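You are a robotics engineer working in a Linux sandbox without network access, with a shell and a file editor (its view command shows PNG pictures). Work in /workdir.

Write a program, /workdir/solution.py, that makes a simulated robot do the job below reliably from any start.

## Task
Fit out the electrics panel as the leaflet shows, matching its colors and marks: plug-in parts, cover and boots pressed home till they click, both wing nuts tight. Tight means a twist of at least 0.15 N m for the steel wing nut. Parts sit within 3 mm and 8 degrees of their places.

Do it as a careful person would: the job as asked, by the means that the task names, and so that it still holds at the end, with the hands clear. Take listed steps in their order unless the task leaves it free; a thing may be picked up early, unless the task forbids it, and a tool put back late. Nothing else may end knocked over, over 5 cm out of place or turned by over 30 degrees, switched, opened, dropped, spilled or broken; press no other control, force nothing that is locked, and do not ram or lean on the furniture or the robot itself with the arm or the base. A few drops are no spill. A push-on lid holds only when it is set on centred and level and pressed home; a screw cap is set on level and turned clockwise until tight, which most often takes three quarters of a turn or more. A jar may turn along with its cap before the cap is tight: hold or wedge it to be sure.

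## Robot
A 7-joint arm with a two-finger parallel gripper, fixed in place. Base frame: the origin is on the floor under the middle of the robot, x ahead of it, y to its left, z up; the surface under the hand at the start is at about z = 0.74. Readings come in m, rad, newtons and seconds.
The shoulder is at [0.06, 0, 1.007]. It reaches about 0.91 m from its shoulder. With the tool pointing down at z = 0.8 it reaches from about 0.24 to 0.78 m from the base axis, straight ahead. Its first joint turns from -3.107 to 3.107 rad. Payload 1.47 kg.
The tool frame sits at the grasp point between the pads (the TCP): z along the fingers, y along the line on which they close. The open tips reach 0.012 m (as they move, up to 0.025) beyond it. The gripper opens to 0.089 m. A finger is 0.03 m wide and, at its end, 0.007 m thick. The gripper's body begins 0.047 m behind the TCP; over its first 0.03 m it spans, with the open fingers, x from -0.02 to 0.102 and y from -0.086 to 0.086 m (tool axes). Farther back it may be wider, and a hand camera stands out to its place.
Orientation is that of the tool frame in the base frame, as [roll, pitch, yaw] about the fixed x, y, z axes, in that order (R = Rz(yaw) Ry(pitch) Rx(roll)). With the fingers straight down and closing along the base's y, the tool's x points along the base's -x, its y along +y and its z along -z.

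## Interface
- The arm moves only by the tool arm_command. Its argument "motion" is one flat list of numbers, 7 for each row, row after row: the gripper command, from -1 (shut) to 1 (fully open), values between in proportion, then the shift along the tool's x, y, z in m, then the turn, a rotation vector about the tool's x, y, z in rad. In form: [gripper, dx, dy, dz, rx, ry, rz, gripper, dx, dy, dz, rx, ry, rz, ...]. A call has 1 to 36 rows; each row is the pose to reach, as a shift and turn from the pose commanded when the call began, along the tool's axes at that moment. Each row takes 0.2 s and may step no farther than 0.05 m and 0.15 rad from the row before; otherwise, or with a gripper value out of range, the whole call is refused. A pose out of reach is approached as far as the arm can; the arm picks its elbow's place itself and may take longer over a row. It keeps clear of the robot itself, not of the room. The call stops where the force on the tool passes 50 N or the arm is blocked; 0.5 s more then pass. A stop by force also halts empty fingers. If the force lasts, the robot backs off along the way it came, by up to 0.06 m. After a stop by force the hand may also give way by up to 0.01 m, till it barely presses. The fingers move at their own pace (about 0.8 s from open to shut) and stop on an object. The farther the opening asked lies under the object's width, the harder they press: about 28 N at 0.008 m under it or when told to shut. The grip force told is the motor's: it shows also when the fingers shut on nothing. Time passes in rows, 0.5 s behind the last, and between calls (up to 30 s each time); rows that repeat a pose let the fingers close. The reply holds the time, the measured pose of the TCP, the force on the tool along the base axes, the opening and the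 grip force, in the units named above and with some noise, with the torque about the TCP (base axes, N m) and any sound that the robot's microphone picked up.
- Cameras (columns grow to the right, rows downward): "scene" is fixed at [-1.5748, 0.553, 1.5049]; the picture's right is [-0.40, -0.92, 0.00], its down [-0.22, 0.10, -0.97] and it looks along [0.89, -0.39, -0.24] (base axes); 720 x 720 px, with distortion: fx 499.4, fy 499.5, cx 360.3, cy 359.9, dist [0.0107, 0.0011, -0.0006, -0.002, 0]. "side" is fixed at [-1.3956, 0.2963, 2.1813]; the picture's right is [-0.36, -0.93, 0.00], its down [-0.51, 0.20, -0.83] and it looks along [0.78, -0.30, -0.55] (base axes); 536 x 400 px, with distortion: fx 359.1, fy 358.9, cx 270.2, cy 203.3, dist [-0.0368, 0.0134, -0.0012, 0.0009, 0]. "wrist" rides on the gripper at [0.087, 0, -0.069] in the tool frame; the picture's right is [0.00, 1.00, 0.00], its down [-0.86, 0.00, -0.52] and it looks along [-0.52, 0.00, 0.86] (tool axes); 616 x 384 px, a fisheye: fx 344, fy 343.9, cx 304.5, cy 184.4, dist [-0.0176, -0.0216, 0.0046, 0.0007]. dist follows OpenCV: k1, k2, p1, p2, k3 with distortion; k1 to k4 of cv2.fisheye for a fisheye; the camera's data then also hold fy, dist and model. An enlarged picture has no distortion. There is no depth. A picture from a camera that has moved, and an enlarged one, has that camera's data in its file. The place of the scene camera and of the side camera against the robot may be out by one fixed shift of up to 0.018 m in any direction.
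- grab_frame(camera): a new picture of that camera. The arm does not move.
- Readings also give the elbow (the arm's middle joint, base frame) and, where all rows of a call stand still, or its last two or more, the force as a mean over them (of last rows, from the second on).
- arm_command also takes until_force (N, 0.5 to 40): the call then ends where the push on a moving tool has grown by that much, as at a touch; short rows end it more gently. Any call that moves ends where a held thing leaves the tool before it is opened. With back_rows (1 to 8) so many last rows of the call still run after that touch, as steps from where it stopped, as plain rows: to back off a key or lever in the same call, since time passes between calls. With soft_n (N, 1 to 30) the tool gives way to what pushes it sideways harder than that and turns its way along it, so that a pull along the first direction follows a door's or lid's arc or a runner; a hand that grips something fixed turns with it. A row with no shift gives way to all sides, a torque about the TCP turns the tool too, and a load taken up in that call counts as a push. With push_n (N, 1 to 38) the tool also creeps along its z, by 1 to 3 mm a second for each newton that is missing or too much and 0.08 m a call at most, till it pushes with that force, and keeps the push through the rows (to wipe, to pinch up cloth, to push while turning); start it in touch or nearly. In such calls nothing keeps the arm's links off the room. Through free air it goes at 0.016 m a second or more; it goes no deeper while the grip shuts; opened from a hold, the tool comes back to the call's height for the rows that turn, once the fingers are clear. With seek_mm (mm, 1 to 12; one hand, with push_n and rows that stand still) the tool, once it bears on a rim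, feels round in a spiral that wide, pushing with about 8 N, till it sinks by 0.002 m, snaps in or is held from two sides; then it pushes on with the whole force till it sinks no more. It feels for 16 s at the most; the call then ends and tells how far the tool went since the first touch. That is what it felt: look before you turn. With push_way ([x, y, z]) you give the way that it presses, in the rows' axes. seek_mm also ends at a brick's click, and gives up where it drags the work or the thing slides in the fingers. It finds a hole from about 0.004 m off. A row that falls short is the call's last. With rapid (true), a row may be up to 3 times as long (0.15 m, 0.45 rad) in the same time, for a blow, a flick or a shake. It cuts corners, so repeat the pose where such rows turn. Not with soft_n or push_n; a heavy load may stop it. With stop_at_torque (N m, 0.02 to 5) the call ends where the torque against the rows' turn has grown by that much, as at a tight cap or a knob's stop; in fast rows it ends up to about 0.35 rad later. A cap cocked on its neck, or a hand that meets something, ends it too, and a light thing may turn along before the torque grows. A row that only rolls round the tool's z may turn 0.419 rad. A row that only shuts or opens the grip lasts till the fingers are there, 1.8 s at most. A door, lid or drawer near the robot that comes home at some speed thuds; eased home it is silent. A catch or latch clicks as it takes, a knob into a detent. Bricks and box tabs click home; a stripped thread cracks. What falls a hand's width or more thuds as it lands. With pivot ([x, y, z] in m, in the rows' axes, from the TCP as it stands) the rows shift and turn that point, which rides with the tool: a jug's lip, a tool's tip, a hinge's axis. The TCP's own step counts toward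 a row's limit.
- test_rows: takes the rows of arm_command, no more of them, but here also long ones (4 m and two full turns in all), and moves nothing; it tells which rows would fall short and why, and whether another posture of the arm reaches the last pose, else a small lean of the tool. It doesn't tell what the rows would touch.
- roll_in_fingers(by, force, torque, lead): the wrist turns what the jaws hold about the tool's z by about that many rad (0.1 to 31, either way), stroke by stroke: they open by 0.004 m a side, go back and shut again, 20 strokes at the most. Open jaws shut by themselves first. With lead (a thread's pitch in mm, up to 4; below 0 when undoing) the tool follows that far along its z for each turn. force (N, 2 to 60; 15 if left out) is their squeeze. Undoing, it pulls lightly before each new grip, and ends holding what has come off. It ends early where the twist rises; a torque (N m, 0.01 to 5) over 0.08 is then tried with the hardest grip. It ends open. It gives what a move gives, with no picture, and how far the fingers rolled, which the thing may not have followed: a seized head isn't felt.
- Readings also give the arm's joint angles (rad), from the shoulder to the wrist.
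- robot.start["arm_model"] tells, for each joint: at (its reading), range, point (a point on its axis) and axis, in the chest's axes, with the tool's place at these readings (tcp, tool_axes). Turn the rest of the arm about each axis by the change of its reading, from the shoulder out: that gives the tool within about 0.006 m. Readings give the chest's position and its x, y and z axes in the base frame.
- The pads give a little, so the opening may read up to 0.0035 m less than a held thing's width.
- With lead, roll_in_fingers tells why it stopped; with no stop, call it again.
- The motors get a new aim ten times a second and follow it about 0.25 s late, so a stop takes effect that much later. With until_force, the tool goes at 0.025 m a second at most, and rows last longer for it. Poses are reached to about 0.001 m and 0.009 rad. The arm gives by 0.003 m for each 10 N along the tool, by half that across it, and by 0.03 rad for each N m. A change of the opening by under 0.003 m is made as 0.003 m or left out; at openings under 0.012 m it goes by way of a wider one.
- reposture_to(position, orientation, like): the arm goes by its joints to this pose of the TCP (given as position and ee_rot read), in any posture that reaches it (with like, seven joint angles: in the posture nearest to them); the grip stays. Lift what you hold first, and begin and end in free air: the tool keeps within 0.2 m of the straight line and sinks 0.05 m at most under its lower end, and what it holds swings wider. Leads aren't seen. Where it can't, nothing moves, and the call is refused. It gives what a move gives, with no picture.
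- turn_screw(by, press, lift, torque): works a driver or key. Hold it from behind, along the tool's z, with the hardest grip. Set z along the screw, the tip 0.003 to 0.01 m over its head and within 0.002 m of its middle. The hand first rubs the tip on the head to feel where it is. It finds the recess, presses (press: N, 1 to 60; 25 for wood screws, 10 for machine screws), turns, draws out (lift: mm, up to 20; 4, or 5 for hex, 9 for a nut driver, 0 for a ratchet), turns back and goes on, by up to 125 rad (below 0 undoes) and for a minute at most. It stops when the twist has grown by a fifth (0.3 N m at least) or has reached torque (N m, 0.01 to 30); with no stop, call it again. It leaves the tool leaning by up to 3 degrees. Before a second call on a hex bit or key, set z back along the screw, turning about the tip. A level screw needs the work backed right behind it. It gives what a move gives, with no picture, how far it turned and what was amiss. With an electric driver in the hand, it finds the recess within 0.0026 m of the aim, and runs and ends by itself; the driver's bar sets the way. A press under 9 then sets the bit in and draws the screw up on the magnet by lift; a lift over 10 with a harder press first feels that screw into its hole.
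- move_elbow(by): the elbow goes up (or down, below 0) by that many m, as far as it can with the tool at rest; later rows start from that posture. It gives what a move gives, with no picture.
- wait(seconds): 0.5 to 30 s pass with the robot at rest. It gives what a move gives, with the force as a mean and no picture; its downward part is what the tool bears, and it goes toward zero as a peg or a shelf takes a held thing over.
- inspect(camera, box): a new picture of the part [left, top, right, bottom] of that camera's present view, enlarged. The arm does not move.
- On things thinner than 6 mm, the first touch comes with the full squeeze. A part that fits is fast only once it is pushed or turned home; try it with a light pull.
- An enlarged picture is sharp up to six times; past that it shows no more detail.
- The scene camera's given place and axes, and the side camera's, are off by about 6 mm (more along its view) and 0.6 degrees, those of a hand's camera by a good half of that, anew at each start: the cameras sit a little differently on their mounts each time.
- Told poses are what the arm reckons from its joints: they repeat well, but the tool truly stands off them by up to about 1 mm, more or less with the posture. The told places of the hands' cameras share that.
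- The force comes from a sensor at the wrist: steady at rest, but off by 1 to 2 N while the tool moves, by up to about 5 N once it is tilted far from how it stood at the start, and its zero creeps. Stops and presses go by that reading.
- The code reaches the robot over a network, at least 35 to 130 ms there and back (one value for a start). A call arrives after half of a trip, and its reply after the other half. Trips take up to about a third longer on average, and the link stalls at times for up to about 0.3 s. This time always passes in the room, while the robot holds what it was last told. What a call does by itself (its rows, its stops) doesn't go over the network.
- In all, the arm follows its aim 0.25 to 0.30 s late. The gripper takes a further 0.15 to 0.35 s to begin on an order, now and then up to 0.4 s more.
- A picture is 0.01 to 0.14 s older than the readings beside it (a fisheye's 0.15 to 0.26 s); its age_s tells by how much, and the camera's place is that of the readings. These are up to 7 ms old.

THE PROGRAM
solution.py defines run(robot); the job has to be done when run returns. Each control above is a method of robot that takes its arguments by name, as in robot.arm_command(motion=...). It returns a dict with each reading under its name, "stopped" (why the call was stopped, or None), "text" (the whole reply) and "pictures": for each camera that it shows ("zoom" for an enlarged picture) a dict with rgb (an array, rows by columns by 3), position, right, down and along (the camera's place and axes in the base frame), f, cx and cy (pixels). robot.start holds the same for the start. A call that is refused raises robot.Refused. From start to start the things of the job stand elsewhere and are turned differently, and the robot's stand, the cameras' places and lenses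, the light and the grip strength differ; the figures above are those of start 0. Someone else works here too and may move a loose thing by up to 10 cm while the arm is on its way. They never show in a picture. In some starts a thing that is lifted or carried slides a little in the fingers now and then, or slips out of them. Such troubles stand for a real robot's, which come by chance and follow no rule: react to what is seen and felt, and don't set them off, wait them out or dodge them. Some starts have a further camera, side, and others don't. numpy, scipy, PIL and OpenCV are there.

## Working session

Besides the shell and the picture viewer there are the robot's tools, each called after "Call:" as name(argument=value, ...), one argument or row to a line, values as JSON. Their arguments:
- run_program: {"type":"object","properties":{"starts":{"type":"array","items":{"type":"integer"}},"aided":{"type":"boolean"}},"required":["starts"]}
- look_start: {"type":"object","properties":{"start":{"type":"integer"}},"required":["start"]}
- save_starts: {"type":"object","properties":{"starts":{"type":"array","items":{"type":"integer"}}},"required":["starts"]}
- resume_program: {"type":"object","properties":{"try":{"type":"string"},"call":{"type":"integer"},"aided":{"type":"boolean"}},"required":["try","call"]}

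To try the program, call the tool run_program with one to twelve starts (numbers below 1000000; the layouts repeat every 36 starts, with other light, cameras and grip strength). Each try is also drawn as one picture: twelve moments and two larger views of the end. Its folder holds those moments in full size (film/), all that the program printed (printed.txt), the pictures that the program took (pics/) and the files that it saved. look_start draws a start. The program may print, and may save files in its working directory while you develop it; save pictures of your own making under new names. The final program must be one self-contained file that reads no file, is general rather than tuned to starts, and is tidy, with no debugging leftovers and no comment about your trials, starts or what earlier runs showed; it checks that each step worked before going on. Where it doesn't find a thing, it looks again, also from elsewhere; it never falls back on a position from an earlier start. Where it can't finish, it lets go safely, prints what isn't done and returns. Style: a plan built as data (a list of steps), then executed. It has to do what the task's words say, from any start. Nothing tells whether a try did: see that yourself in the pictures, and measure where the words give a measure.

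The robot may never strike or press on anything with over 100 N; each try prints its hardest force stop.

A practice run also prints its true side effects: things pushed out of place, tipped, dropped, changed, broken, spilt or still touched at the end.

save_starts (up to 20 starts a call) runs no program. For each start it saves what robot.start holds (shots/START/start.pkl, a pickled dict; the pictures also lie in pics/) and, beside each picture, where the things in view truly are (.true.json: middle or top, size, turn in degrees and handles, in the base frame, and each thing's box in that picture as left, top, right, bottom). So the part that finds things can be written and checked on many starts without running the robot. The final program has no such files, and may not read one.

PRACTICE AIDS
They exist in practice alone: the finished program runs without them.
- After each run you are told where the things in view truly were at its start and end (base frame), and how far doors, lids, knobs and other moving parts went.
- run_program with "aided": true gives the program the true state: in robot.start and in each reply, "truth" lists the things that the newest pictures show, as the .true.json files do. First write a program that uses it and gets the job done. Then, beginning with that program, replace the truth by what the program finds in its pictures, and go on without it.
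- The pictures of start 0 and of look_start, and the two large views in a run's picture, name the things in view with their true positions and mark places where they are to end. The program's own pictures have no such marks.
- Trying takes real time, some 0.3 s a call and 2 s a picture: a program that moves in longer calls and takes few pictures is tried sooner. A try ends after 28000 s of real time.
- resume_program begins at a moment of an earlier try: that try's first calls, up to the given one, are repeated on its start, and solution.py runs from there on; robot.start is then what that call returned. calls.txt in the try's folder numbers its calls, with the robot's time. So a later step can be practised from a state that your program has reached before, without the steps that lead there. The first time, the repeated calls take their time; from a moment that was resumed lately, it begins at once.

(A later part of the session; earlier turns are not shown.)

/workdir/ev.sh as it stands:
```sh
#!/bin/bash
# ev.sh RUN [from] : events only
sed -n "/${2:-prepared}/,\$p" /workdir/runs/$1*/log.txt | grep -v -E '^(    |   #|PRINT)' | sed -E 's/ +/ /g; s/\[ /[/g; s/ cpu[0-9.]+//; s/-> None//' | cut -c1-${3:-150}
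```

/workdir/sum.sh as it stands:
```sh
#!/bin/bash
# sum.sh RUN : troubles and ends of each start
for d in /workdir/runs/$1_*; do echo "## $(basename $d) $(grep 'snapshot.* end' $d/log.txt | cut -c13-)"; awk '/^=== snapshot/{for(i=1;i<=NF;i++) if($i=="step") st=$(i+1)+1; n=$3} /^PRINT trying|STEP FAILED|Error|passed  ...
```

Call:
run_program(
  starts=[155,165,172,145,146,147,148,150,151],
  aided=true,
)

```text
start 155: the program ran to its end; ended at 2580 s after 1738 calls; force stops 0; side effects: none; picture: runs/051_start155/film.png
truly, at the start (base frame, m): battery pad middle [0.247, 0.679, 0.758], turned -34.0 degrees; small battery middle [0.42, 0.601, 0.786], turned 135.0 degrees; hold-down bar middle [0.302, 0.643, 0.758], turned -34.0 degrees; steel wing nut middle [0.208, 0.418, 0.746], turned -95.0 degrees; red terminal boot middle [0.411, 0.173, 0.747], turned 152.0 degrees; steel wing nut middle [0.38, 0.335, 0.746], turned 153.0 degrees; black terminal boot middle [0.173, 0.544, 0.747], turned -72.0 degrees; beige fuse middle [0.455, 0.199, 0.743], turned -152.0 degrees; red fuse middle [0.781, 0.246, 0.743], turned -179.0 degrees; white fuse middle [0.543, 0.047, 0.743], turned 88.0 degrees; green fuse middle [0.414, 0.229, 0.743], turned 61.0 degrees; relay middle [0.773, 0.133, 0.754], turned 63.0 degrees; relay middle [0.854, 0.273, 0.754], turned -150.0 degrees; relay middle [0.536, 0.165, 0.754], turned 66.0 degrees; flasher middle [0.611, 0.146, 0.755], turned -108.0 degrees; ignition unit middle [0.721, 0.059, 0.754], turned 26.0 degrees
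truly, at the end (base frame, m): battery pad middle [0.464, 0.411, 0.749], turned 135.0 degrees; small battery middle [0.466, 0.412, 0.798], turned -45.0 degrees; hold-down bar middle [0.465, 0.412, 0.84], turned -44.0 degrees; steel wing nut middle [0.416, 0.362, 0.851], turned -1.0 degrees; red terminal boot middle [0.506, 0.425, 0.844], turned -80.0 degrees; steel wing nut middle [0.515, 0.461, 0.851], turned 15.0 degrees; black terminal boot middle [0.453, 0.371, 0.844], turned -25.0 degrees; beige fuse middle [0.538, 0.252, 0.769], turned -45.0 degrees; red fuse middle [0.511, 0.279, 0.769], turned -45.0 degrees; blue fuse middle [0.551, 0.239, 0.769], turned -46.0 degrees; yellow fuse middle [0.524, 0.266, 0.769], turned -45.0 degrees; white fuse middle [0.565, 0.225, 0.769], turned -45.0 degrees; green fuse middle [0.497, 0.292, 0.769], turned 135.0 degrees; relay middle [0.552, 0.316, 0.773], turned -45.0 degrees; relay middle [0.52, 0.348, 0.773], turned -45.0 degrees; relay middle [0.584, 0.284, 0.773], turned -45.0 degrees

start 165: the program ran to its end; ended at 663 s after 457 calls; force stops 0; side effects: none; picture: runs/051_start165/film.png
truly, at the start (base frame, m): battery pad middle [0.249, 0.718, 0.758], turned -58.0 degrees; small battery middle [0.005, 0.658, 0.786], turned 15.0 degrees; hold-down bar middle [0.284, 0.662, 0.758], turned -58.0 degrees; steel wing nut middle [0.26, 0.349, 0.746], turned -177.0 degrees; red terminal boot middle [0.32, 0.391, 0.747], turned 133.0 degrees; steel wing nut middle [0.146, 0.491, 0.746], turned -34.0 degrees; black terminal boot middle [0.247, 0.415, 0.747], turned -108.0 degrees; beige fuse middle [0.439, 0.482, 0.749], turned 178.0 degrees; blue fuse middle [0.536, 0.271, 0.743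], turned -142.0 degrees; yellow fuse middle [0.679, 0.333, 0.743], turned 35.0 degrees; white fuse middle [0.439, 0.299, 0.749], turned -108.0 degrees; green fuse middle [0.469, 0.361, 0.749], turned 153.0 degrees; relay middle [0.411, 0.223, 0.754], turned 7.0 degrees; relay middle [0.568, 0.495, 0.754], turned 144.0 degrees; relay middle [0.747, 0.362, 0.754], turned 73.0 degrees; flasher middle [0.736, 0.151, 0.755], turned 139.0 degrees
truly, at the end (base frame, m): battery pad middle [0.249, 0.718, 0.758], turned -58.0 degrees; small battery middle [0.005, 0.658, 0.786], turned 15.0 degrees; hold-down bar middle [0.284, 0.662, 0.758], turned -58.0 degrees; steel wing nut middle [0.26, 0.349, 0.746], turned -177.0 degrees; red terminal boot middle [0.128, 0.605, 0.747], turned 132.0 degrees; steel wing nut middle [0.146, 0.491, 0.746], turned -34.0 degrees; black terminal boot middle [0.247, 0.415, 0.747], turned -108.0 degrees; relay middle [0.411, 0.223, 0.754], turned 7.0 degrees; relay middle [0.568, 0.495, 0.754], turned 144.0 degrees; relay middle [0.21, 0.54, 0.754], turned 73.0 degrees; flasher middle [0.736, 0.151, 0.755], turned 139.0 degrees; ignition unit middle [0.509, 0.45, 0.772], turned -45.0 degrees; fuse cover middle [0.81, 0.251, 0.752], turned -14.0 degrees; pad rest middle [0.262, 0.697, 0.747], turned -58.0 degrees

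start 172: the program ran to its end; ended at 2755 s after 1584 calls; force stops 2, the hardest at 50 N; side effects: none; picture: runs/051_start172/film.png
truly, at the start (base frame, m): battery pad middle [0.337, 0.611, 0.758], turned -64.0 degrees; small battery middle [0.098, 0.65, 0.786], turned 68.0 degrees; hold-down bar middle [0.366, 0.552, 0.758], turned -64.0 degrees; steel wing nut middle [0.314, 0.412, 0.746], turned -124.0 degrees; red terminal boot middle [0.494, 0.55, 0.747], turned 55.0 degrees; steel wing nut middle [0.318, 0.329, 0.746], turned 28.0 degrees; black terminal boot middle [0.219, 0.375, 0.747], turned -75.0 degrees; beige fuse middle [0.434, 0.316, 0.749], turned 35.0 degrees; red fuse middle [0.379, 0.456, 0.743], turned 154.0 degrees; blue fuse middle [0.716, -0.005, 0.743], turned -26.0 degrees; yellow fuse middle [0.709, -0.065, 0.743], turned -161.0 degrees; white fuse middle [0.754, -0.025, 0.743], turned 93.0 degrees; green fuse middle [0.574, 0.11, 0.743], turned -25.0 degrees; relay middle [0.659, 0.066, 0.754], turned -29.0 degrees; relay middle [0.82, -0.118, 0.754], turned 113.0 degrees; relay middle [0.871, 0.114, 0.754], turned 111.0 degrees
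truly, at the end (base frame, m): battery pad middle [0.431, 0.377, 0.749], turned 135.0 degrees; small battery middle [0.43, 0.377, 0.798], turned -45.0 degrees; hold-down bar middle [0.431, 0.377, 0.84], turned -45.0 degrees; steel wing nut middle [0.479, 0.426, 0.853], turned -175.0 degrees; red terminal boot middle [0.494, 0.55, 0.747], turned 55.0 degrees; steel wing nut middle [0.268, 0.258, 0.746], turned 93.0 degrees; black terminal boot middle [0.219, 0.375, 0.747], turned -75.0 degrees; beige fuse middle [0.502, 0.217, 0.769], turned 134.0 degrees; red fuse middle [0.475, 0.244, 0.769], turned 134.0 degrees; blue fuse middle [0.516, 0.203, 0.769], turned 135.0 degrees; yellow fuse middle [0.489, 0.23, 0.769], turned 134.0 degrees; white fuse middle [0.529, 0.19, 0.769], turned 135.0 degrees; green fuse middle [0.462, 0.257, 0.769], turned -46.0 degrees; relay middle [0.549, 0.249, 0.773], turned -45.0 degrees; relay middle [0.485, 0.313, 0.773], turned -45.0 degrees; relay middle [0.517, 0.281, 0.773], turned -45.0 degrees

start 145: the program ran to its end; ended at 2033 s after 1493 calls; force stops 1, the hardest at 50 N; side effects: none; picture: runs/051_start145/film.png
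truly, at the start (base frame, m): battery pad middle [0.507, 0.358, 0.758], turned -92.0 degrees; small battery middle [0.563, 0.208, 0.786], turned -113.0 degrees; hold-down bar middle [0.504, 0.292, 0.758], turned -92.0 degrees; steel wing nut middle [0.309, 0.287, 0.746], turned 128.0 degrees; red terminal boot middle [0.396, 0.163, 0.747], turned 134.0 degrees; steel wing nut middle [0.299, 0.011, 0.746], turned 117.0 degrees; black terminal boot middle [0.33, 0.398, 0.747], turned -21.0 degrees; beige fuse middle [0.634, -0.175, 0.743], turned 16.0 degrees; red fuse middle [0.481, -0.365, 0.743], turned 152.0 degrees; blue fuse middle [0.423, -0.449, 0.743], turned -61.0 degrees; yellow fuse middle [0.29, -0.052, 0.743], turned 4.0 degrees; white fuse middle [0.374, -0.133, 0.749], turned -142.0 degrees; green fuse middle [0.504, -0.165, 0.749], turned -115.0 degrees; relay middle [0.398, -0.276, 0.754], turned 54.0 degrees; relay middle [0.573, -0.24, 0.754], turned -140.0 degrees; relay middle [0.371, -0.514, 0.754], turned 125.0 degrees
truly, at the end (base frame, m): battery pad middle [0.469, 0.062, 0.749], turned -90.0 degrees; small battery middle [0.469, 0.062, 0.798], turned -90.0 degrees; hold-down bar middle [0.47, 0.063, 0.84], turned -90.0 degrees; steel wing nut middle [0.54, 0.062, 0.851], turned -30.0 degrees; red terminal boot middle [0.507, 0.043, 0.844], turned 168.0 degrees; steel wing nut middle [0.4, 0.062, 0.851], turned -53.0 degrees; black terminal boot middle [0.431, 0.043, 0.844], turned 37.0 degrees; beige fuse middle [0.408, -0.102, 0.769], turned -89.0 degrees; red fuse middle [0.408, -0.064, 0.769], turned -91.0 degrees; blue fuse middle [0.408, -0.121, 0.769], turned -90.0 degrees; yellow fuse middle [0.409, -0.083, 0.769], turned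 -91.0 degrees; white fuse middle [0.408, -0.14, 0.769], turned -90.0 degrees; green fuse middle [0.409, -0.045, 0.769], turned -91.0 degrees; relay middle [0.464, -0.067, 0.773], turned -90.0 degrees; relay middle [0.464, -0.022, 0.773], turned -90.0 degrees; relay middle [0.464, -0.112, 0.774], turned -90.0 degrees

start 146: the program ran to its end; ended at 2076 s after 1462 calls; force stops 0; side effects: none; picture: runs/051_start146/film.png
truly, at the start (base frame, m): battery pad middle [0.269, 0.646, 0.758], turned -29.0 degrees; small battery middle [0.171, 0.482, 0.786], turned 123.0 degrees; hold-down bar middle [0.327, 0.614, 0.758], turned -29.0 degrees; steel wing nut middle [0.1, 0.709, 0.746], turned 18.0 degrees; red terminal boot middle [0.116, 0.635, 0.747], turned -126.0 degrees; steel wing nut middle [0.278, 0.253, 0.746], turned -170.0 degrees; black terminal boot middle [0.489, 0.419, 0.747], turned -64.0 degrees; yellow fuse middle [0.326, 0.273, 0.749], turned -95.0 degrees; green fuse middle [0.612, -0.075, 0.743], turned -96.0 degrees; relay middle [0.704, 0.124, 0.754], turned -101.0 degrees; relay middle [0.688, -0.029, 0.754], turned -163.0 degrees; relay middle [0.549, 0.06, 0.754], turned -96.0 degrees; flasher middle [0.776, 0.221, 0.755], turned 179.0 degrees; ignition unit middle [0.351, 0.158, 0.754], turned -122.0 degrees; fuse cover middle [0.621, 0.316, 0.752], turned -39.0 degrees
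truly, at the end (base frame, m): battery pad middle [0.324, 0.411, 0.749], turned -44.0 degrees; small battery middle [0.323, 0.411, 0.798], turned -45.0 degrees; hold-down bar middle [0.324, 0.412, 0.84], turned -45.0 degrees; steel wing nut middle [0.373, 0.461, 0.851], turned 15.0 degrees; red terminal boot middle [0.363, 0.425, 0.844], turned -59.0 degrees; steel wing nut middle [0.274, 0.362, 0.851], turned -48.0 degrees; black terminal boot middle [0.31, 0.371, 0.844], turned 26.0 degrees; beige fuse middle [0.396, 0.252, 0.769], turned 134.0 degrees; red fuse middle [0.369, 0.279, 0.769], turned 135.0 degrees; blue fuse middle [0.41, 0.239, 0.769], turned 135.0 degrees; yellow fuse middle [0.383, 0.266, 0.769], turned 134.0 degrees; white fuse middle [0.423, 0.225, 0.769], turned 135.0 degrees; green fuse middle [0.356, 0.293, 0.769], turned -46.0 degrees; relay middle [0.411, 0.316, 0.773], turned -45.0 degrees; relay middle [0.443, 0.284, 0.773], turned -45.0 degrees; relay middle [0.379, 0.348, 0.773], turned -45.0 degrees

start 147: the program ran to its end; ended at 824 s after 465 calls; force stops 1, the hardest at 50 N; side effects: none; picture: runs/051_start147/film.png
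truly, at the start (base frame, m): battery pad middle [0.193, 0.697, 0.758], turned -53.0 degrees; small battery middle [0.334, 0.554, 0.786], turned 34.0 degrees; hold-down bar middle [0.232, 0.645, 0.758], turned -53.0 degrees; steel wing nut middle [0.076, 0.597, 0.746], turned -177.0 degrees; red terminal boot middle [0.289, 0.383, 0.747], turned -160.0 degrees; steel wing nut middle [0.506, 0.677, 0.746], turned -79.0 degrees; black terminal boot middle [0.509, 0.577, 0.747], turned -39.0 degrees; beige fuse middle [0.399, 0.287, 0.743], turned 55.0 degrees; red fuse middle [0.61, 0.193, 0.743], turned -130.0 degrees; blue fuse middle [0.655, 0.418, 0.743], turned 104.0 degrees; yellow fuse middle [0.74, 0.037, 0.743], turned -133.0 degrees; white fuse middle [0.459, 0.15, 0.743], turned -19.0 degrees; green fuse middle [0.662, -0.04, 0.743], turned 97.0 degrees; relay middle [0.654, 0.096, 0.754], turned -97.0 degrees; relay middle [0.354, 0.256, 0.754], turned -56.0 degrees; relay middle [0.752, 0.146, 0.754], turned -158.0 degrees
truly, at the end (base frame, m): battery pad middle [0.193, 0.697, 0.758], turned -53.0 degrees; small battery middle [0.357, 0.621, 0.786], turned 35.0 degrees; hold-down bar middle [0.232, 0.645, 0.758], turned -53.0 degrees; steel wing nut middle [0.076, 0.597, 0.746], turned -177.0 degrees; red terminal boot middle [0.289, 0.383, 0.747], turned -160.0 degrees; steel wing nut middle [0.506, 0.677, 0.746], turned -79.0 degrees; black terminal boot middle [0.509, 0.577, 0.747], turned -39.0 degrees; beige fuse middle [0.399, 0.287, 0.743], turned 55.0 degrees; red fuse middle [0.61, 0.193, 0.743], turned -130.0 degrees; blue fuse middle [0.655, 0.418, 0.743], turned 104.0 degrees; yellow fuse middle [0.74, 0.037, 0.743], turned -133.0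 degrees; white fuse middle [0.459, 0.15, 0.743], turned -19.0 degrees; green fuse middle [0.662, -0.04, 0.743], turned 97.0 degrees; relay middle [0.485, 0.383, 0.773], turned -45.0 degrees; relay middle [0.517, 0.351, 0.773], turned -45.0 degrees; relay middle [0.564, 0.3, 0.781], turned 36.0 degrees

start 148: the program ran to its end; ended at 2103 s after 1439 calls; force stops 2, the hardest at 50 N; side effects: none; picture: runs/051_start148/film.png
truly, at the start (base frame, m): battery pad middle [0.114, 0.721, 0.758], turned -73.0 degrees; small battery middle [0.298, 0.639, 0.786], turned -104.0 degrees; hold-down bar middle [0.134, 0.658, 0.758], turned -73.0 degrees; steel wing nut middle [0.254, 0.53, 0.746], turned -10.0 degrees; red terminal boot middle [0.145, 0.492, 0.747], turned -134.0 degrees; steel wing nut middle [-0.06, 0.691, 0.746], turned 31.0 degrees; black terminal boot middle [0.442, 0.549, 0.747], turned -21.0 degrees; beige fuse middle [0.403, 0.267, 0.749], turned 178.0 degrees; red fuse middle [0.597, 0.168, 0.743], turned 138.0 degrees; blue fuse middle [0.506, 0.194, 0.743], turned 45.0 degrees; yellow fuse middle [0.471, 0.234, 0.743], turned -113.0 degrees; white fuse middle [0.366, 0.209, 0.743], turned 27.0 degrees; green fuse middle [0.658, 0.058, 0.743], turned -146.0 degrees; relay middle [0.662, -0.015, 0.754], turned 20.0 degrees; relay middle [0.321, 0.246, 0.754], turned -122.0 degrees; relay middle [0.728, 0.273, 0.754], turned -35.0 degrees
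truly, at the end (base frame, m): battery pad middle [0.324, 0.482, 0.749], turned 135.0 degrees; small battery middle [0.324, 0.482, 0.798], turned -45.0 degrees; hold-down bar middle [0.323, 0.483, 0.84], turned -45.0 degrees; steel wing nut middle [0.373, 0.532, 0.851], turned -165.0 degrees; red terminal boot middle [0.364, 0.496, 0.844], turned -49.0 degrees; steel wing nut middle [0.274, 0.433, 0.851], turned 7.0 degrees; black terminal boot middle [0.31, 0.442, 0.844], turned 98.0 degrees; beige fuse middle [0.396, 0.323, 0.769], turned 134.0 degrees; red fuse middle [0.369, 0.35, 0.769], turned 135.0 degrees; blue fuse middle [0.41, 0.309, 0.769], turned 134.0 degrees; yellow fuse middle [0.383, 0.336, 0.769], turned 134.0 degrees; white fuse middle [0.423, 0.296, 0.769], turned 135.0 degrees; green fuse middle [0.356, 0.363, 0.769], turned -45.0 degrees; relay middle [0.379, 0.419, 0.773], turned -45.0 degrees; relay middle [0.443, 0.355, 0.773], turned -45.0 degrees; relay middle [0.411, 0.387, 0.773], turned -45.0 degrees

start 150: the program ran to its end; ended at 2033 s after 1381 calls; force stops 0; side effects: none; picture: runs/051_start150/film.png
truly, at the start (base frame, m): battery pad middle [0.553, 0.373, 0.758], turned -64.0 degrees; small battery middle [0.57, 0.217, 0.786], turned -92.0 degrees; hold-down bar middle [0.582, 0.314, 0.758], turned -64.0 degrees; steel wing nut middle [0.296, 0.199, 0.746], turned 41.0 degrees; red terminal boot middle [0.417, 0.196, 0.747], turned 8.0 degrees; steel wing nut middle [0.348, 0.244, 0.746], turned -94.0 degrees; black terminal boot middle [0.295, 0.414, 0.747], turned 63.0 degrees; beige fuse middle [0.368, -0.328, 0.743], turned -167.0 degrees; red fuse middle [0.338, -0.03, 0.743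], turned 104.0 degrees; blue fuse middle [0.4, -0.258, 0.743], turned -153.0 degrees; yellow fuse middle [0.401, -0.543, 0.743], turned 97.0 degrees; white fuse middle [0.317, -0.131, 0.743], turned -17.0 degrees; green fuse middle [0.31, -0.169, 0.743], turned 11.0 degrees; relay middle [0.63, -0.138, 0.754], turned 99.0 degrees; relay middle [0.574, -0.3, 0.754], turned 176.0 degrees; relay middle [0.637, -0.202, 0.754], turned 59.0 degrees
truly, at the end (base frame, m): battery pad middle [0.471, 0.062, 0.749], turned -90.0 degrees; small battery middle [0.47, 0.062, 0.798], turned -90.0 degrees; hold-down bar middle [0.471, 0.062, 0.84], turned -90.0 degrees; steel wing nut middle [0.4, 0.062, 0.851], turned 52.0 degrees; red terminal boot middle [0.508, 0.043, 0.844], turned 28.0 degrees; steel wing nut middle [0.54, 0.062, 0.851], turned -30.0 degrees; black terminal boot middle [0.432, 0.043, 0.844], turned 72.0 degrees; beige fuse middle [0.409, -0.102, 0.769], turned 89.0 degrees; red fuse middle [0.409, -0.064, 0.769], turned -90.0 degrees; blue fuse middle [0.409, -0.121, 0.769], turned 90.0 degrees; yellow fuse middle [0.408, -0.083, 0.769], turned -91.0 degrees; white fuse middle [0.408, -0.14, 0.769], turned -90.0 degrees; green fuse middle [0.409, -0.045, 0.769], turned -91.0 degrees; relay middle [0.464, -0.022, 0.773], turned -90.0 degrees; relay middle [0.464, -0.112, 0.773], turned -90.0 degrees; relay middle [0.464, -0.067, 0.773], turned -90.0 degrees

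start 151: the program ran to its end; ended at 1887 s after 1317 calls; force stops 0; side effects: none; picture: runs/051_start151/film.png
truly, at the start (base frame, m): battery pad middle [0.144, 0.683, 0.758], turned -20.0 degrees; small battery middle [0.26, 0.524, 0.786], turned 151.0 degrees; hold-down bar middle [0.206, 0.661, 0.758], turned -20.0 degrees; steel wing nut middle [-0.041, 0.557, 0.746], turned 101.0 degrees; red terminal boot middle [0.037, 0.521, 0.747], turned -90.0 degrees; steel wing nut middle [0.136, 0.45, 0.746], turned 141.0 degrees; black terminal boot middle [0.177, 0.418, 0.747], turned -21.0 degrees; red fuse middle [0.324, 0.146, 0.743], turned -167.0 degrees; yellow fuse middle [0.248, 0.272, 0.743], turned -15.0 degrees; green fuse middle [0.527, 0.247, 0.743], turned 70.0 degrees; relay middle [0.631, -0.067, 0.754], turned -55.0 degrees; relay middle [0.563, 0.342, 0.754], turned 125.0 degrees; relay middle [0.635, 0.314, 0.754], turned 40.0 degrees; flasher middle [0.704, 0.139, 0.755], turned -114.0 degrees; ignition unit middle [0.383, 0.169, 0.754], turned 129.0 degrees; fuse cover middle [0.792, 0.196, 0.752], turned -95.0 degrees
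truly, at the end (base frame, m): battery pad middle [0.324, 0.412, 0.749], turned 135.0 degrees; small battery middle [0.324, 0.412, 0.798], turned -45.0 degrees; hold-down bar middle [0.324, 0.412, 0.84], turned -45.0 degrees; steel wing nut middle [0.373, 0.461, 0.851], turned 15.0 degrees; red terminal boot middle [0.364, 0.426, 0.844], turned -2.0 degrees; steel wing nut middle [0.274, 0.362, 0.851], turned -6.0 degrees; black terminal boot middle [0.311, 0.372, 0.844], turned 94.0 degrees; beige fuse middle [0.396, 0.252, 0.769], turned 135.0 degrees; red fuse middle [0.369, 0.279, 0.769], turned 136.0 degrees; yellow fuse middle [0.383, 0.265, 0.769], turned 135.0 degrees; white fuse middle [0.423, 0.225, 0.769], turned 135.0 degrees; green fuse middle [0.355, 0.292, 0.769], turned 135.0 degrees; relay middle [0.379, 0.348, 0.773], turned -45.0 degrees; relay middle [0.443, 0.284, 0.773], turned -45.0 degrees; relay middle [0.411, 0.316, 0.773], turned -45.0 degrees; flasher middle [0.474, 0.252, 0.776], turned -44.0 degrees
```

```bash
cd /workdir; ./sum.sh 051
```

```text
## 051_start145  1484 end t 2033 real 1865 cpu 128 MB 367
  s3 #238 FORCE STOP heard: snap
  s12 (from 856): the cover does not go in
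  s12 (from 856): the cover does not go in
## 051_start146  1455 end t 2076 real 1873 cpu 136 MB 341
  s2 (from 116): the relay is not where it was
  s12 (from 855): the cover does not go in
## 051_start147  465 end t 824 real 873 cpu 257 MB 325
  s3 #187 FORCE STOP heard: snap
  s4 (from 190): the relay is not in the fingers
  s4 (from 190): the relay is nowhere to be seen
  s4 (from 190): there is no way to grip the relay
  s4 (from 190): the relay is nowhere to be seen
  s4 (from 190): STEP FAILED 4 relay it went wrong 4 times
## 051_start148  1434 end t 2103 real 1888 cpu 192 MB 334
  s4 #316 FORCE STOP heard: snap
  s17 #1219 FORCE STOP  
## 051_start150  1374 end t 2033 real 1763 cpu 108 MB 333
## 051_start151  1310 end t 1887 real 1661 cpu 109 MB 343
## 051_start155  1735 end t 2580 real 2295 cpu 356 MB 351
  s2 (from 202): the relay does not go in
  s2 (from 202): the relay does not go in
  s2 (from 202): the relay does not go in
  s4 (from 491): the relay is not where it was
  s16 (from 1278): the wing nut does not come into the right grip
## 051_start165  456 end t 663 real 628 cpu 74 MB 364
  s2 (from 223): the relay does not go in
  s2 (from 223): the relay does not go in
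  s2 (from 223): the relay does not go in
  s2 (from 223): the relay does not go in
  s2 (from 223): STEP FAILED 2 relay it went wrong 4 times
## 051_start172  1582 end t 2755 real 2521 cpu 731 MB 399
  s0 (from 52): the beige fuse is not in the fingers
  s3 #384 FORCE STOP heard: snap
  s17 (from 1254): the wing nut does not come into the right grip
  s17 #1351 FORCE STOP  
  s17 (from 1254): the wing nut does not come into the right grip
  s17 (from 1254): the wing nut does not come into the right grip
  s17 (from 1254): the wing nut does not come into the right grip
  s17 (from 1254): STEP FAILED 17 wing nut it went wrong 4 times
```

```bash
cd /workdir; ./ev.sh 051_start165 'after step 1' 190 | head -70; echo; ./ev.sh 051_start155 'after step 1' 190 | head -60
```

```text
=== snapshot 223 after step 1 ignition unit t 353 real 390 cpu 66 MB 364
examine(relay) -> 0.79 p[170.8 -286.2 14.5] r[-90.1 0.1 117.8] TRUE[0.1 0.2 -0. ] tilt90
next_move(relay) -> move 2.8 w28 -> L60u p[-6. 11. 30.] r[0. 0. 0.]
take(relay)  pick L30d
 REFUSED reposture_to it found no way there; nothing moved [0.39 0.95 -0.03 1.03 0.56 0.9 1.94] [0.47 0.67 0.08 1.62 0.97 1.38 -2.29]
bring() -> p[-6.4 11.5 26.1] r[0. 0. 0.1] in-hand change p[0.3 -0.4 0.3] r[-0.1 -0. -0.2] TRUE[0.5 -0.4 -2.2] tilt0
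lower() -> 9.60
lower() -> 9.20
lower() -> 13.30
lower() -> 13.20
lower() -> 13.10
lower() -> 13.40
lower() -> 13.20
lower() -> 13.20
lower() -> 13.10
recover() 
examine(relay) -> 0.79 p[-82.8 219.6 13.6] r[-90. 0.1 118.5] TRUE[1. 0.8 -0. ] tilt90
next_move(relay) -> move 2.9 w28 -> L60u p[-6. 11. 30.] r[0. 0. 0.]
take(relay)  pick L30d
bring() -> p[-5.9 11.6 26. ] r[0. -0. 0.1] in-hand change p[0.1 -0.2 0.1] r[0. 0. -0.1] TRUE[0.4 0. -2.6] tilt0
lower() -> 9.72
lower() -> 9.52
lower() -> 13.42
lower() -> 9.72
lower() -> 9.82
lower() -> 13.32
lower() -> 13.52
lower() -> 13.42
lower() -> 13.32
recover() 
examine(relay) -> 0.77 p[-83. 219.2 13.6] r[-90. 0.1 118.4] TRUE[-0.1 0.2 -0. ] tilt90
next_move(relay) -> move 4.1 w28 -> L60u p[-6. 11. 30.] r[0. 0. 0.]
take(relay)  pick L30d
bring() -> p[-6. 11.4 26. ] r[0. 0. 0.1] in-hand change p[-0.1 -0.2 -0.1] r[-0. -0. -0.1] TRUE[-0.1 -0.3 -2.2] tilt0
lower() -> 9.76
lower() -> 9.66
lower() -> 13.46
lower() -> 13.46
lower() -> 13.36
lower() -> 13.56
lower() -> 13.36
lower() -> 13.36
lower() -> 13.46
recover() 
examine(relay) -> 0.79 p[-82.4 219.4 13.6] r[-90.1 0.1 118.2] TRUE[0.6 0.7 -0. ] tilt90
next_move(relay) -> move 3.8 w28 -> L70u p[-6. 11. 30.] r[0. 0. 0.]
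take(relay)  pick L20d
bring() -> p[-6.2 11.6 26.1] r[0.1 -0. 0.1] in-hand change p[0.1 -0.4 0.1] r[-0.1 0. -0.2] TRUE[0.2 0.6 -2. ] tilt0
lower() -> 9.13
lower() -> 9.13
lower() -> 12.93
lower() -> 13.23
lower() -> 12.93
lower() -> 12.93
lower() -> 13.03
lower() -> 12.93
lower() -> 13.03
recover() 
STEP FAILED 2 relay it went wrong 4 times
recover() 
=== snapshot 456 end t 663 real 628 cpu 74 MB 364

=== snapshot 202 after step 1 ignition unit t 318 real 363 cpu 73 MB 315
examine(relay) -> 0.91 p[170.8 -275.8 13.8] r[-90.1 -0.1 -105. ] TRUE[0. -0.3 -0.1] tilt90
next_move(relay) -> move 1.8 w28 -> L40u p[55. -65.4 60. ] r[-90. 0. -30.]
take(relay)  pick L40u
bring() -> p[54.9 -64.8 60. ] r[-90. 0. -30.1] in-hand change p[0.2 0. 0.3] r[0. -0. -0.] TRUE[0.5 -1.4 0.3] tilt90
lower() -> -0.26
examine(relay) -> 0.83 p[54.5 -65.8 60.1] r[-90.1 0.1 -30. ] TRUE[0.5 -0.6 -0.3] tilt90
next_move(relay) -> move 2.8 w28 -> L60u p[-6. 11. 30.] r[0. 0. 0.]
take(relay)  pick L30d
bring() -> p[-6.2 11.5 26. ] r[-0. 0. 0.1] in-hand change p[0.5 0.3 1. ] r[0. -0.1 0.1] TRUE[0.2 -1.6 -2. ] tilt0
lower() -> 9.33
lower() -> 9.43
lower() -> 13.43
lower() -> 12.63
lower() -> 9.73
lower() -> 13.33
lower() -> 13.43
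lower() -> 13.53
lower() -> 13.23
recover() 
examine(relay) -> 0.73 p[-99.7 321.3 13.9] r[-90.1 0.1 -30. ] TRUE[0.5 -0.8 -0.1] tilt90
next_move(relay) -> move 3.1 w28 -> L60u p[-6. 11. 30.] r[0. 0. 0.]
take(relay)  pick L30d
bring() -> p[-6.5 11.6 26. ] r[-0. 0. -0.] in-hand change p[0.5 0.4 0.8] r[0.1 -0.1 0.2] TRUE[0.3 -0.8 -2.9] tilt0
lower() -> 9.73
lower() -> 9.63
lower() -> 13.43
lower() -> 11.13
lower() -> 13.33
lower() -> 13.33
lower() -> 13.43
lower() -> 13.43
lower() -> 13.33
recover() 
examine(relay) -> 0.70 p[-100. 322.2 13.9] r[-90.1 0.1 -30.2] TRUE[0.4 -0.3 -0.1] tilt90
next_move(relay) -> move 4.5 w28 -> L70u p[-6. 11. 30.] r[0. 0. 0.]
take(relay)  pick L20d
bring() -> p[-6.1 11.5 26. ] r[0. 0. -0.] in-hand change p[0.3 0.5 0.8] r[0.1 -0.1 0.2] TRUE[-0.2 -0.7 -1.4] tilt0
lower() -> 9.32
lower() -> 12.72
lower() -> 12.72
lower() -> 9.32
lower() -> 12.72
lower() -> 12.92
lower() -> 12.62
lower() -> 12.82
lower() -> 12.62
recover() 
examine(relay) -> 0.70 p[-99.1 322.2 13.9] r[-90.1 0.1 -31.4] TRUE[0.6 0.1 -0.1] tilt90
next_move(relay) -> move 4.9 w28 -> L70u p[-6. 11. 30.] r[0. 0. 0.]
take(relay)  pick L20d
bring() -> p[-6.2 11.6 26. ] r[0. 0. 0.1] in-hand change p[0.3 0.4 0.9] r[0.1 -0.1 0.1] TRUE[0.2 -0.8 -1.2] tilt1
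lower() -> 8.95
press(relay) -> True
=== snapshot 448 after step 2 relay t 601 real 592 cpu 83 MB 315
examine(relay) -> 0.87 p[28.4 -318. 14.2] r[-89.8 0. 107.7] TRUE[-0.3 -0.4 -0.1] tilt90
next_move(relay) -> move 2.7 w28 -> L20d p[-6. -34. 30.] r[0. 0. 0.]
take(relay)  pick L70u
 REFUSED reposture_to it found no way there; nothing moved [-0.18 0.82 0.14 1.5 1.48 0.99 -2.23] [0.44 0.58 0. 1.53 0.36 1.18 1.06]
bring() -> p[-6.5 -34.8 26. ] r[0. 0. -0.] in-hand change p[0.2 0.4 0.2] r[0. 0. 0.] TRUE[0. 0.1 1. ] tilt0
```

```bash
cd /workdir; ./ev.sh 051_start147 'after step 3' 190 | head -50; echo; ./ev.sh 051_start172 'after step 16' 190 | head -70
```

```text
=== snapshot 190 after step 3 relay t 255 real 293 cpu 30 MB 325
examine(relay) -> 0.80 p[8.5 -344. 13.9] r[-90.2 -0.1 -112.2] TRUE[-0.3 0.1 -0.7] tilt90
next_move(relay) -> move 0.3 w28 -> L0 p[54.7 -53.1 60. ] r[-90. -0. -150.]
take(relay)  pick L0
bring() -> p[55.1 -53.4 60. ] r[-90. -0.1 -150.1] in-hand change p[0.2 0.3 0.2] r[-0. -0. 0.2] TRUE[0.1 -0.8 -0.5] tilt90
lower() -> -0.49
examine(relay) -> 0.75 p[55.7 -52.7 60. ] r[-90.1 -0.2 -152. ] TRUE[0.5 -0.9 -1. ] tilt90
next_move(relay) -> move 2.6 w28 -> L70u p[-6. -79. 30.] r[0. 0. 0.]
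take(relay)  pick L20d
bring TROUBLE the relay is not in the fingers
recover() 
examine(relay) -> 0.16 p[77. -55.3 57. ] r[0.2 -0. 88.9] TRUE[-73.8 -45.2 -32. ] tilt0
search(relay) -> [13]
examine(relay) -> 0.19 p[13.6 -88.8 39.9] r[71. -89.8 -2.1] TRUE[-8.3 -21.3 0.3] tilt42
examine(relay) -> 0.17 p[-236.6 -38.5 3.3] r[-0.2 0. -89.9] TRUE[160.3 163.8 22.7] tilt0
examine(relay) -> 0.20 p[41.9 -24.7 17.8] r[90. -0.2 174.5] TRUE[-23. -47.6 14.4] tilt0
search(relay) -> [13]
examine(relay) -> 0.24 p[39.8 -19.7 13.5] r[-90. 0.2 -0.5] TRUE[-17.5 -49.3 18.7] tilt0
overlook() -> [10]
recover() 
examine(relay) -> 0.16 p[76.8 -55.1 57. ] r[-0.2 0. -91.1] TRUE[-73.5 -45.2 -32. ] tilt0
search(relay) -> [13]
examine(relay) -> 0.05 p[-83.6 -288.8 25.2] r[179.8 -0. -101.9] TRUE[-77.5 182.6 22.3] tilt42
examine(relay) -> 0.17 p[-250.6 -38.1 10.8] r[-177.8 -89.8 -2.1] TRUE[165.6 168.6 22.2] tilt0
examine(relay) -> 0.12 p[-243.3 -71.5 21. ] r[171.7 -89.8 -2.1] TRUE[183.1 137. 20.1] tilt42
search(relay) -> [13]
examine(relay) -> 0.33 p[52.6 -21.2 16.7] r[-3.6 -89.8 -2.1] TRUE[-27.1 -47.9 15.4] tilt0
overlook() -> [10]
examine(relay) -> 0.22 p[-8.1 -103.9 34.5] r[0.2 0. 84.3] TRUE[-0.7 -1.8 -1.2] tilt42
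examine(relay) -> 0.23 p[58.3 9.2 20.1] r[-1.8 -89.8 -2.1] TRUE[-41.8 -41.2 12. ] tilt0
examine(relay) -> 0.09 p[-55.4 650. 14.2] r[92.1 -89.8 -2.1] TRUE[480.3 -415.1 18.3] tilt0
aside TROUBLE there is no way to grip the relay
next_move TROUBLE there is no way to grip the relay
recover() 
examine(relay) -> 0.11 p[52.1 -20.3 18.2] r[-6.1 -89.8 -2.1] TRUE[-25.9 -48.3 14. ] tilt0
search(relay) -> [12]
examine(relay) -> 0.19 p[42.4 0.7 57.9] r[-0. 0.2 -3.5] TRUE[-41.7 -28.5 -32.7] tilt0
examine(relay) -> 0.21 p[41. 10.6 17.2] r[0. 0.2 -0.2] TRUE[-33.9 -34.7 7.9] tilt0
overlook() -> [10]
examine(relay) -> 0.15 p[68.3 225.4 -6.6] r[0.2 0. 80. ] TRUE[98.1 -206.3 31.6] tilt0
examine(relay) -> 0.09 p[87.9 304.6 9.9] r[172.3 -89.8 -2.1] TRUE[134.4 -280.2 22.1] tilt0
recover() 
STEP FAILED 4 relay it went wrong 4 times
recover() 
=== snapshot 465 end t 824 real 873 cpu 257 MB 325

=== snapshot 1254 after step 16 wing nut t 1756 real 1507 cpu 187 MB 318
examine(wing nut) -> 0.63 p[-116.3 155.1 7.2] r[89.8 15.2 -164.1] TRUE[0.2 -0.6 -1.5] tilt90
aside(wing nut) -> drag L0 p[-131.5 170.6 28.3] r[179.8 0.1 -120. ] g62 way [-20. 11. 0.]
next_move(wing nut) -> drag L0 p[-131.5 170.6 28.3] r[179.8 0.1 -120. ] g62 way [-20. 11. 0.]
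drag(wing nut) 
examine(wing nut) -> 0.64 p[-130.6 162.7 7.2] r[89.8 15.7 -150.3] TRUE[-0.5 0. -1.5] tilt90
aside(wing nut) -> drag L0 p[-144.8 169.9 22.4] r[179.9 0.1 -90. ] g62 way [-23. -0. 0.]
next_move(wing nut) -> drag L0 p[-144.8 169.9 22.4] r[179.9 0.1 -90. ] g62 way [-23. -0. 0.]
drag(wing nut) 
examine(wing nut) -> 0.66 p[-140.1 162.3 7.2] r[89.8 16.5 -121.9] TRUE[-0.1 0.1 -1.5] tilt90
aside(wing nut) -> drag L0 p[-157.8 163.8 22.4] r[179.9 0.2 -75. ] g62 way [-22. -6. 0.]
next_move(wing nut) -> drag L0 p[-157.8 163.8 22.4] r[179.9 0.2 -75. ] g62 way [-22. -6. 0.]
drag(wing nut) 
examine(wing nut) -> 0.65 p[-151. 158.9 7.2] r[89.8 16. -105.5] TRUE[0.4 -0.5 -1.5] tilt90
aside(wing nut) -> drag L0 p[-179.6 140.6 25.6] r[180. -0.2 135. ] g0 way [16. 16. 0.]
next_move(wing nut) -> drag L0 p[-179.6 140.6 25.6] r[180. -0.2 135. ] g0 way [16. 16. 0.]
drag(wing nut) 
examine(wing nut) -> 0.64 p[-139.6 173.1 7.2] r[89.9 15.7 -98.1] TRUE[-0.2 -0.8 -1.5] tilt90
aside(wing nut) -> drag L0 p[-164.9 157.3 14.8] r[-180. 0.2 -45. ] g88 way [-16. -16. -0.]
next_move(wing nut) -> drag L0 p[-164.9 157.3 14.8] r[-180. 0.2 -45. ] g88 way [-16. -16. -0.]
drag(wing nut) 
examine(wing nut) -> 0.62 p[-147.3 165.2 7.2] r[89.9 15. -75.8] TRUE[0.2 -0.6 -1.5] tilt90
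aside(wing nut) -> drag L0 p[-162.9 135.1 25.6] r[179.9 -0.2 165. ] g0 way [6. 22. 0.]
next_move(wing nut) -> drag L0 p[-162.9 135.1 25.6] r[179.9 -0.2 165. ] g0 way [6. 22. 0.]
drag(wing nut) 
examine(wing nut) -> 0.75 p[-144. 183.2 7.3] r[89.9 12.1 -73.3] TRUE[0.2 -0.4 -1.4] tilt90
recover() 
examine(wing nut) -> 0.74 p[-144.1 183.2 7.3] r[89.9 15.1 -72.8] TRUE[0.3 -0.4 -1.5] tilt90
aside(wing nut) -> drag L0 p[-138.1 156.4 25.6] r[179.8 -0. -150. ] g0 way [-11. 20. 0.]
next_move(wing nut) -> drag L0 p[-138.1 156.4 25.6] r[179.8 -0. -150. ] g0 way [-11. 20. 0.]
drag(wing nut) 
examine(wing nut) -> 0.74 p[-150.4 188.8 7.3] r[89.9 15.3 -69.5] TRUE[0.3 -0.6 -1.5] tilt90
aside(wing nut) -> drag L0 p[-131.1 178.5 25.6] r[179.8 0.1 -105. ] g0 way [-22. 6. 0.]
next_move(wing nut) -> drag L0 p[-131.1 178.5 25.6] r[179.8 0.1 -105. ] g0 way [-22. 6. 0.]
drag(wing nut) 
examine(wing nut) -> 0.71 p[-169.3 193.4 7.4] r[89.9 15.4 -63.3] TRUE[0.1 -0.2 -1.5] tilt90
aside(wing nut) -> drag L0 p[-209.6 198.4 25.8] r[-179.8 -0.1 75. ] g0 way [22. -6. -0.]
next_move(wing nut) -> drag L0 p[-209.6 198.4 25.8] r[-179.8 -0.1 75. ] g0 way [22. -6. -0.]
drag(wing nut) 
examine(wing nut) -> 0.70 p[-159. 185.3 7.3] r[89.9 15.5 -91.4] TRUE[0.5 0.1 -1.5] tilt90
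aside(wing nut) -> drag L0 p[-151.8 212.3 25.7] r[-179.9 0.2 -30. ] g0 way [-11. -20. -0.]
next_move(wing nut) -> drag L0 p[-151.8 212.3 25.7] r[-179.9 0.2 -30. ] g0 way [-11. -20. -0.]
drag(wing nut) 
examine(wing nut) -> 0.64 p[-163.6 173.1 7.3] r[90. 15.6 -61.4] TRUE[0.4 -0.7 -1.5] tilt90
aside(wing nut) -> drag L0 p[-179.8 201.9 25.8] r[-179.8 0.1 15. ] g0 way [6. -22. -0.]
next_move(wing nut) -> drag L0 p[-179.8 201.9 25.8] r[-179.8 0.1 15. ] g0 way [6. -22. -0.]
drag(wing nut) 
examine(wing nut) -> 0.66 p[-156. 163.4 7.3] r[90. 13.8 -33.1] TRUE[0.1 -0.1 -1.5] tilt90
aside(wing nut) -> drag L0 p[-132.5 156.3 25.5] r[179.9 0.1 -90. ] g0 way [-23. -0. 0.]
next_move(wing nut) -> drag L0 p[-132.5 156.3 25.5] r[179.9 0.1 -90. ] g0 way [-23. -0. 0.]
drag(wing nut) 
examine(wing nut) -> 0.69 p[-174.5 162.1 7.3] r[90.1 15.5 -23.3] TRUE[-0.1 -0.6 -1.5] tilt90
recover() 
examine(wing nut) -> 0.72 p[-174.7 162.2 7.3] r[90.1 15.5 -23.2] TRUE[0. -0.5 -1.5] tilt90
aside(wing nut) -> drag L0 p[-213. 154.4 25.7] r[-179.9 -0.1 90. ] g0 way [23. 0. -0.]
next_move(wing nut) -> drag L0 p[-213. 154.4 25.7] r[-179.9 -0.1 90. ] g0 way [23. 0. -0.]
drag(wing nut) 
examine(wing nut) -> 0.69 p[-155.3 159.9 7.2] r[90.1 16.1 -29.3] TRUE[0.6 -0.4 -1.5] tilt90
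aside(wing nut) -> drag L0 p[-152.1 125.5 25.5] r[-179.8 0.1 15. ] g0 way [-6. 22. 0.]
next_move(wing nut) -> drag L0 p[-152.1 125.5 25.5] r[-179.8 0.1 15. ] g0 way [-6. 22. 0.]
drag(wing nut) 
examine(wing nut) -> 0.68 p[-167. 173.9 7.3] r[90.1 14.3 1.2] TRUE[-0. -0.2 -1.5] tilt90
aside(wing nut) -> drag L0 p[-153.8 142.9 25.6] r[179.8 -0. -150. ] g0 way [-11. 20. 0.]
next_move(wing nut) -> drag L0 p[-153.8 142.9 25.6] r[179.8 -0. -150. ] g0 way [-11. 20. 0.]
drag(wing nut) 
examine(wing nut) -> 0.67 p[-179.9 182.9 7.4] r[90.2 14.2 29.9] TRUE[0.4 -0.1 -1.5] tilt90
aside(wing nut) -> drag L0 p[-209.6 175.6 25.8] r[-179.9 -0.1 90. ] g0 way [23. 0. -0.]
next_move(wing nut) -> drag L0 p[-209.6 175.6 25.8] r[-179.9 -0.1 90. ] g0 way [23. 0. -0.]
drag(wing nut) 
examine(wing nut) -> 0.65 p[-169.3 184.4 7.3] r[90.2 14.7 59.3] TRUE[-0. 0.1 -1.5] tilt90
```

```bash
cd /workdir; cat dev.py; ls runs/051_start172/state1[2-5]*; cat src/20_models.py | sed -n 60,148p
```

```text
import glob,pickle,sys,time
for _f in sorted(glob.glob('/workdir/src/[0-9]*.py')): exec(compile(open(_f).read(),_f,'exec'))
np.set_printoptions(precision=2,suppress=True,linewidth=160)
def load(f): return pickle.load(open(f,'rb'))
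def overlay(v,items,others=(),gain=1):
    im=np.ascontiguousarray((255*(v.rgb/255)**(1/gain)).astype(np.uint8)[:,:,::-1])
    for shape,T in items:
        p,px,n,o=v.edges(shape,T,others)
        for q,k in zip(px,o): cv2.circle(im,tuple(np.round(q*8).astype(int)),9,(255,0,255) if k else (0,255,0),-1,cv2.LINE_AA,3)
    return im
def sheet(ims,cols,out='/workdir/m.png',sc=1,rot=False):
    ims=[cv2.resize(i[::-1,::-1] if rot else i,None,fx=sc,fy=sc,interpolation=cv2.INTER_AREA) for i in ims]
    H=max(i.shape[0] for i in ims); W=max(i.shape[1] for i in ims)
    M=np.zeros((-(-len(ims)//cols)*H,cols*W,3),np.uint8)
    for k,i in enumerate(ims): M[k//cols*H:k//cols*H+i.shape[0],k%cols*W:k%cols*W+i.shape[1]]=i
    cv2.imwrite(out,M)
def show(T): return 'p=%s r=%s'%(T[:3,3].round(2),(Rotation.from_matrix(T[:3,:3]).as_euler('xyz')/DEG).round(2))
def refine_dims(build,D,free,groups,reaches=(3,2,1,0.6,0.4,0.3,0.3),slack=(1,1,1,.5,.5,.5),others=()):
    """groups: list of [views,T]; returns dims"""
    D=dict(D); nd=len(free); ng=len(groups)
    drift=np.zeros(nd+6*ng)
    prior=np.diag(np.r_[[1/2.**2]*nd,np.tile(1/(np.array(slack)*[1,1,1,DEG,DEG,DEG])**2,ng)])
    for reach in reaches:
        S=build(**D); Sp=[build(**{**D,k:D[k]+1e-4}) for k in free]; B=[]
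        for g,(views,T) in enumerate(groups):
            mid=carry(T,S.middle)
            for v in views:
                p,r,o,w=match_edges(v,S,T,reach,others)
                if not len(p): continue
                J=np.zeros((len(p),nd+6*ng))
                for k,s in enumerate(Sp):
                    q=v.edges(s,T,others)[0]
                    if len(q)==len(p): J[:,k]=((q-p)*r).sum(1)/1e-4
                J[:,nd+6*g:nd+6*g+6]=np.hstack([r,np.cross(p-mid,r)]); B.append((J,o,w))
        J,o,w=joined(B); st=robust_step(J,o,w,reach,prior,drift); drift+=st
        for k,n in enumerate(free): D[n]+=st[k]
        for g in range(ng):
            s=st[nd+6*g:nd+6*g+6]; T=groups[g][1]; mid=carry(T,S.middle); groups[g][1]=shift(mid+s[:3])@spin(s[3:])@shift(-mid)@T
    print({k:round(float(D[k]),2) for k in free},'rms %.3f'%np.sqrt(np.average(np.minimum((o-J@st)**2,.09),weights=w)))
    return D
NAMES={'battery pad':'pad','small battery':'battery','hold-down bar':'bar','steel wing nut':'wing nut','red terminal boot':'red boot','black terminal boot':'black boot','fuse cover':'cover','pad rest':'rest','unit rest':'cradle','fuse strip':'rack'}
ALL=['pad','rack','battery','bar','ignition unit','rest','cover','flasher','cradle']+['relay']*3+['red boot','black boot']+[c+' fuse' for c in('green','red','yellow','beige','blue','white')]+['wing nut']*2
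def survey(run):
    D=load(run+'/survey.pkl'); st=int(run.split('start')[1])%36
    a=Arm(type('R',(),dict(start=load(f'/workdir/shots/{st}/start.pkl')))); b=Bench(a); b.panel.pose=D['panel']; a.mount=D['mount']
    V=[View(P,D['mount'],[(hand_shape(round(P['gap'])),P['tool'])]) for P in D['log']]
    b.tint=np.median([v.tint for v in V[7:17]],0); b.tints=[v.tint for v in V]
    for v in V: v.tint=b.tint
    from tr import truth
    tr={}
    for t in D['truth']+truth(st): tr[(NAMES.get(t['name'],t['name']),tuple(t['centre']))]=t
    return D,b,V,tr
def state(f):
    S=load(f); S['start']['pictures']['wrist']['rgb']=np.zeros((384,616,3),np.uint8)
    j=Job(type('R',(),dict(start=S['start'],Refused=KeyError))); a,b=j.arm,j.bench; a.mount,a.opening,b.tint=S['mount'],S['opening'],S['tint']
    b.things=[]
    for n,T,fx in S['things']:
        t=Thing(n,T); t.fixed=fx; b.things.append(t)
    for t,f in zip(b.things,S.get('handled',())): t.handled=f
    b.panel=b.things[0]; k,j.hands.seating,j.hands.width=S['hands']; j.hands.load=None if k is None else b.things[k]
    return j
def loadview(f,j):
    P=load(f); v=View(P,j.arm.mount,[(hand_shape(round(P['gap'])),P['tool'])],j.bench.tint); v.fits=P['fits']; v.tool=P['tool']; return v
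runs/051_start172/state1200.pkl
runs/051_start172/state1206.pkl
runs/051_start172/state1254.pkl
runs/051_start172/state1582.pkl
def nut_shape():
    s = Shape(1.0).cylinder(0, 0, 6.5, 0, 9, 'metal', bevel=0.3)
    for angle in (0, np.pi):
        s.prism(WING, -1.45, 1.45, 'metal', at=spin(angle * Z) @ ALONG_X)
    return s.mark(ring(3.5), 9).mark(ring(3.5), 0, at=spin(np.pi * X)).done()


def ignition_shape():
    letters = np.array([(2.5, 25), (-2.5, 25), (-2.7, 20.6), (3.4, 20), (3.2, 7.7), (0.5, 10.5), (3.5, 2.2), (3.5, -2.8),
                        (-2.5, -9.4), (-0.8, -14.4)])
    s = Shape(2.5).box(0, 0, 50, 78, 0, 20, 'blue', bevel=1.5).box(0, 0, 6, 40, -8, 0, seen=False)
    return s.dots(letters, 20, 'white', 7).dots(-letters, 20, 'blue', 7).done()


def battery_shape():
    s = Shape(2.5).box(0, 0, 111.6, 57.6, 0, 85, 'black', bevel=2.0)
    for side, paint in ((1, 'red'), (-1, None)):
        s.cylinder(side * 38, -18.8, 3.9, 85, 93, bevel=0.6).mark(rectangle(side * 19, -19, 15.2, 15.2), 85.1, paint)
    return s.done()


def bar_shape():
    s = Shape(2.0).box(0, 0, 163.6, 17.8, 0, 6, 'metal')
    for side in (1, -1):
        s.mark(ring(4.1) + (side * 70, 0), 6).mark(ring(4.1) + (side * 70, 0), 0, at=spin(np.pi * X))
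    return s.done()


def rack_shape():
    s = Shape(2.5).box(0, 0, 34, 184, 0, RACK_TOP - CHAMFER, 'white').cap(CHAMFER)
    for k in range(6):
        s.mark(rectangle(0, 30 * (k - 2.5), 15.5, 2.2), RACK_TOP - CHAMFER)
    return s.done()


def cradle_shape():
    s = Shape(2.5).box(0, 0, 40, 76, 0, 3, 'wood', bevel=0.3)
    for side in (1, -1):
        s.box(0, side * 31, 40, 10, 3, 13, 'wood', bevel=0.3)
    return s.done()


def rest_shape():
    s = Shape(9.0).box(-24, 0, 100, 170, 0, 3, seen=False)
    return s.box(0, 0, 44, 80, 3, RIB, seen=False).box(-66, 0, 8, 120, 3, RIB, seen=False).done()


def leaflet_shape():
    s = Shape(8.0).box(8, 0, 150, 440, 0, 80, seen=False).box(22, 0, 84, 440, 80, 170, seen=False)
    for foot, length, slope in ((-96, 296, 63.3), (96, 270, 102.5)):
        s.box(length / 2, 0, length, 440, -5, 5, at=shift(foot, 0, 0) @ spin(-slope * DEG * Y), seen=False)
    return s.done()


def fingertip(gap):
    """How far the fingers reach beyond the tool centre point."""
    return np.sqrt(55 ** 2 - (gap / 2 - 10) ** 2) - 30.7


@functools.lru_cache(maxsize=64)
def hand_shape(gap):
    s, tip = Shape(1.0), fingertip(gap)
    pad = np.array([(-13, 0), (13, 0), (15, 2), (15, 35.5), (13, 37.5), (-13, 37.5), (-15, 35.5), (-15, 2)])
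    for side in (1, -1):
        s.prism(pad + (0, tip - 37.5), -1, 1, at=shift(0, side * (gap / 2 + 1), 0) @ ALONG_X)
        s.box(0, side * (gap / 2 + 4.6), 30, 5.2, tip - 38, tip)
        s.box(0, side * (gap / 2 + 10.6), 16.8, 6.8, tip - 45, tip - 11.5)
        s.box(0, side * (gap / 2 + 10), 31, 16, -50, tip - 38, seen=False)
        s.box(0, side * (gap / 2 + 31), 14, 32, -75, tip - 47, seen=False)
    for x, length, width, low, high in ((0, 42, 104, -80, -47), (0, 74, 100, -150, -80), (-40, 22, 36, -128, -80),
                                        (0, 86, 112, -180, -150), (0, 92, 92, -300, -180)):
        s.box(x, 0, length, width, low, high, seen=False)
    return s.done()


def camera_shape():
    at = shift(87, 0, -69) @ spin(-31.1 * DEG * Y)
    return Shape(9.0).box(0, 0, 24, 24, -12, 12, at=at).box(-38, 0, 60, 10, -12, 2, at=at @ spin(-6 * DEG * Y)).done()


@functools.lru_cache(maxsize=64)
def hand_boxes(gap):
    """Boxes round the hand and its camera, with room to spare behind the fingers."""
    centres, axes, halves = joined([hand_shape(gap).cases, CAMERA.cases])
    return centres, axes, halves + 2.5 * (centres[:, 2:] < -45)


PANEL, CAMERA = panel_shape(), camera_shape()
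SOCKET_ROW = Shape(9.0).box(-6, -56.5, 34, 169, 12, DECK).done()
```

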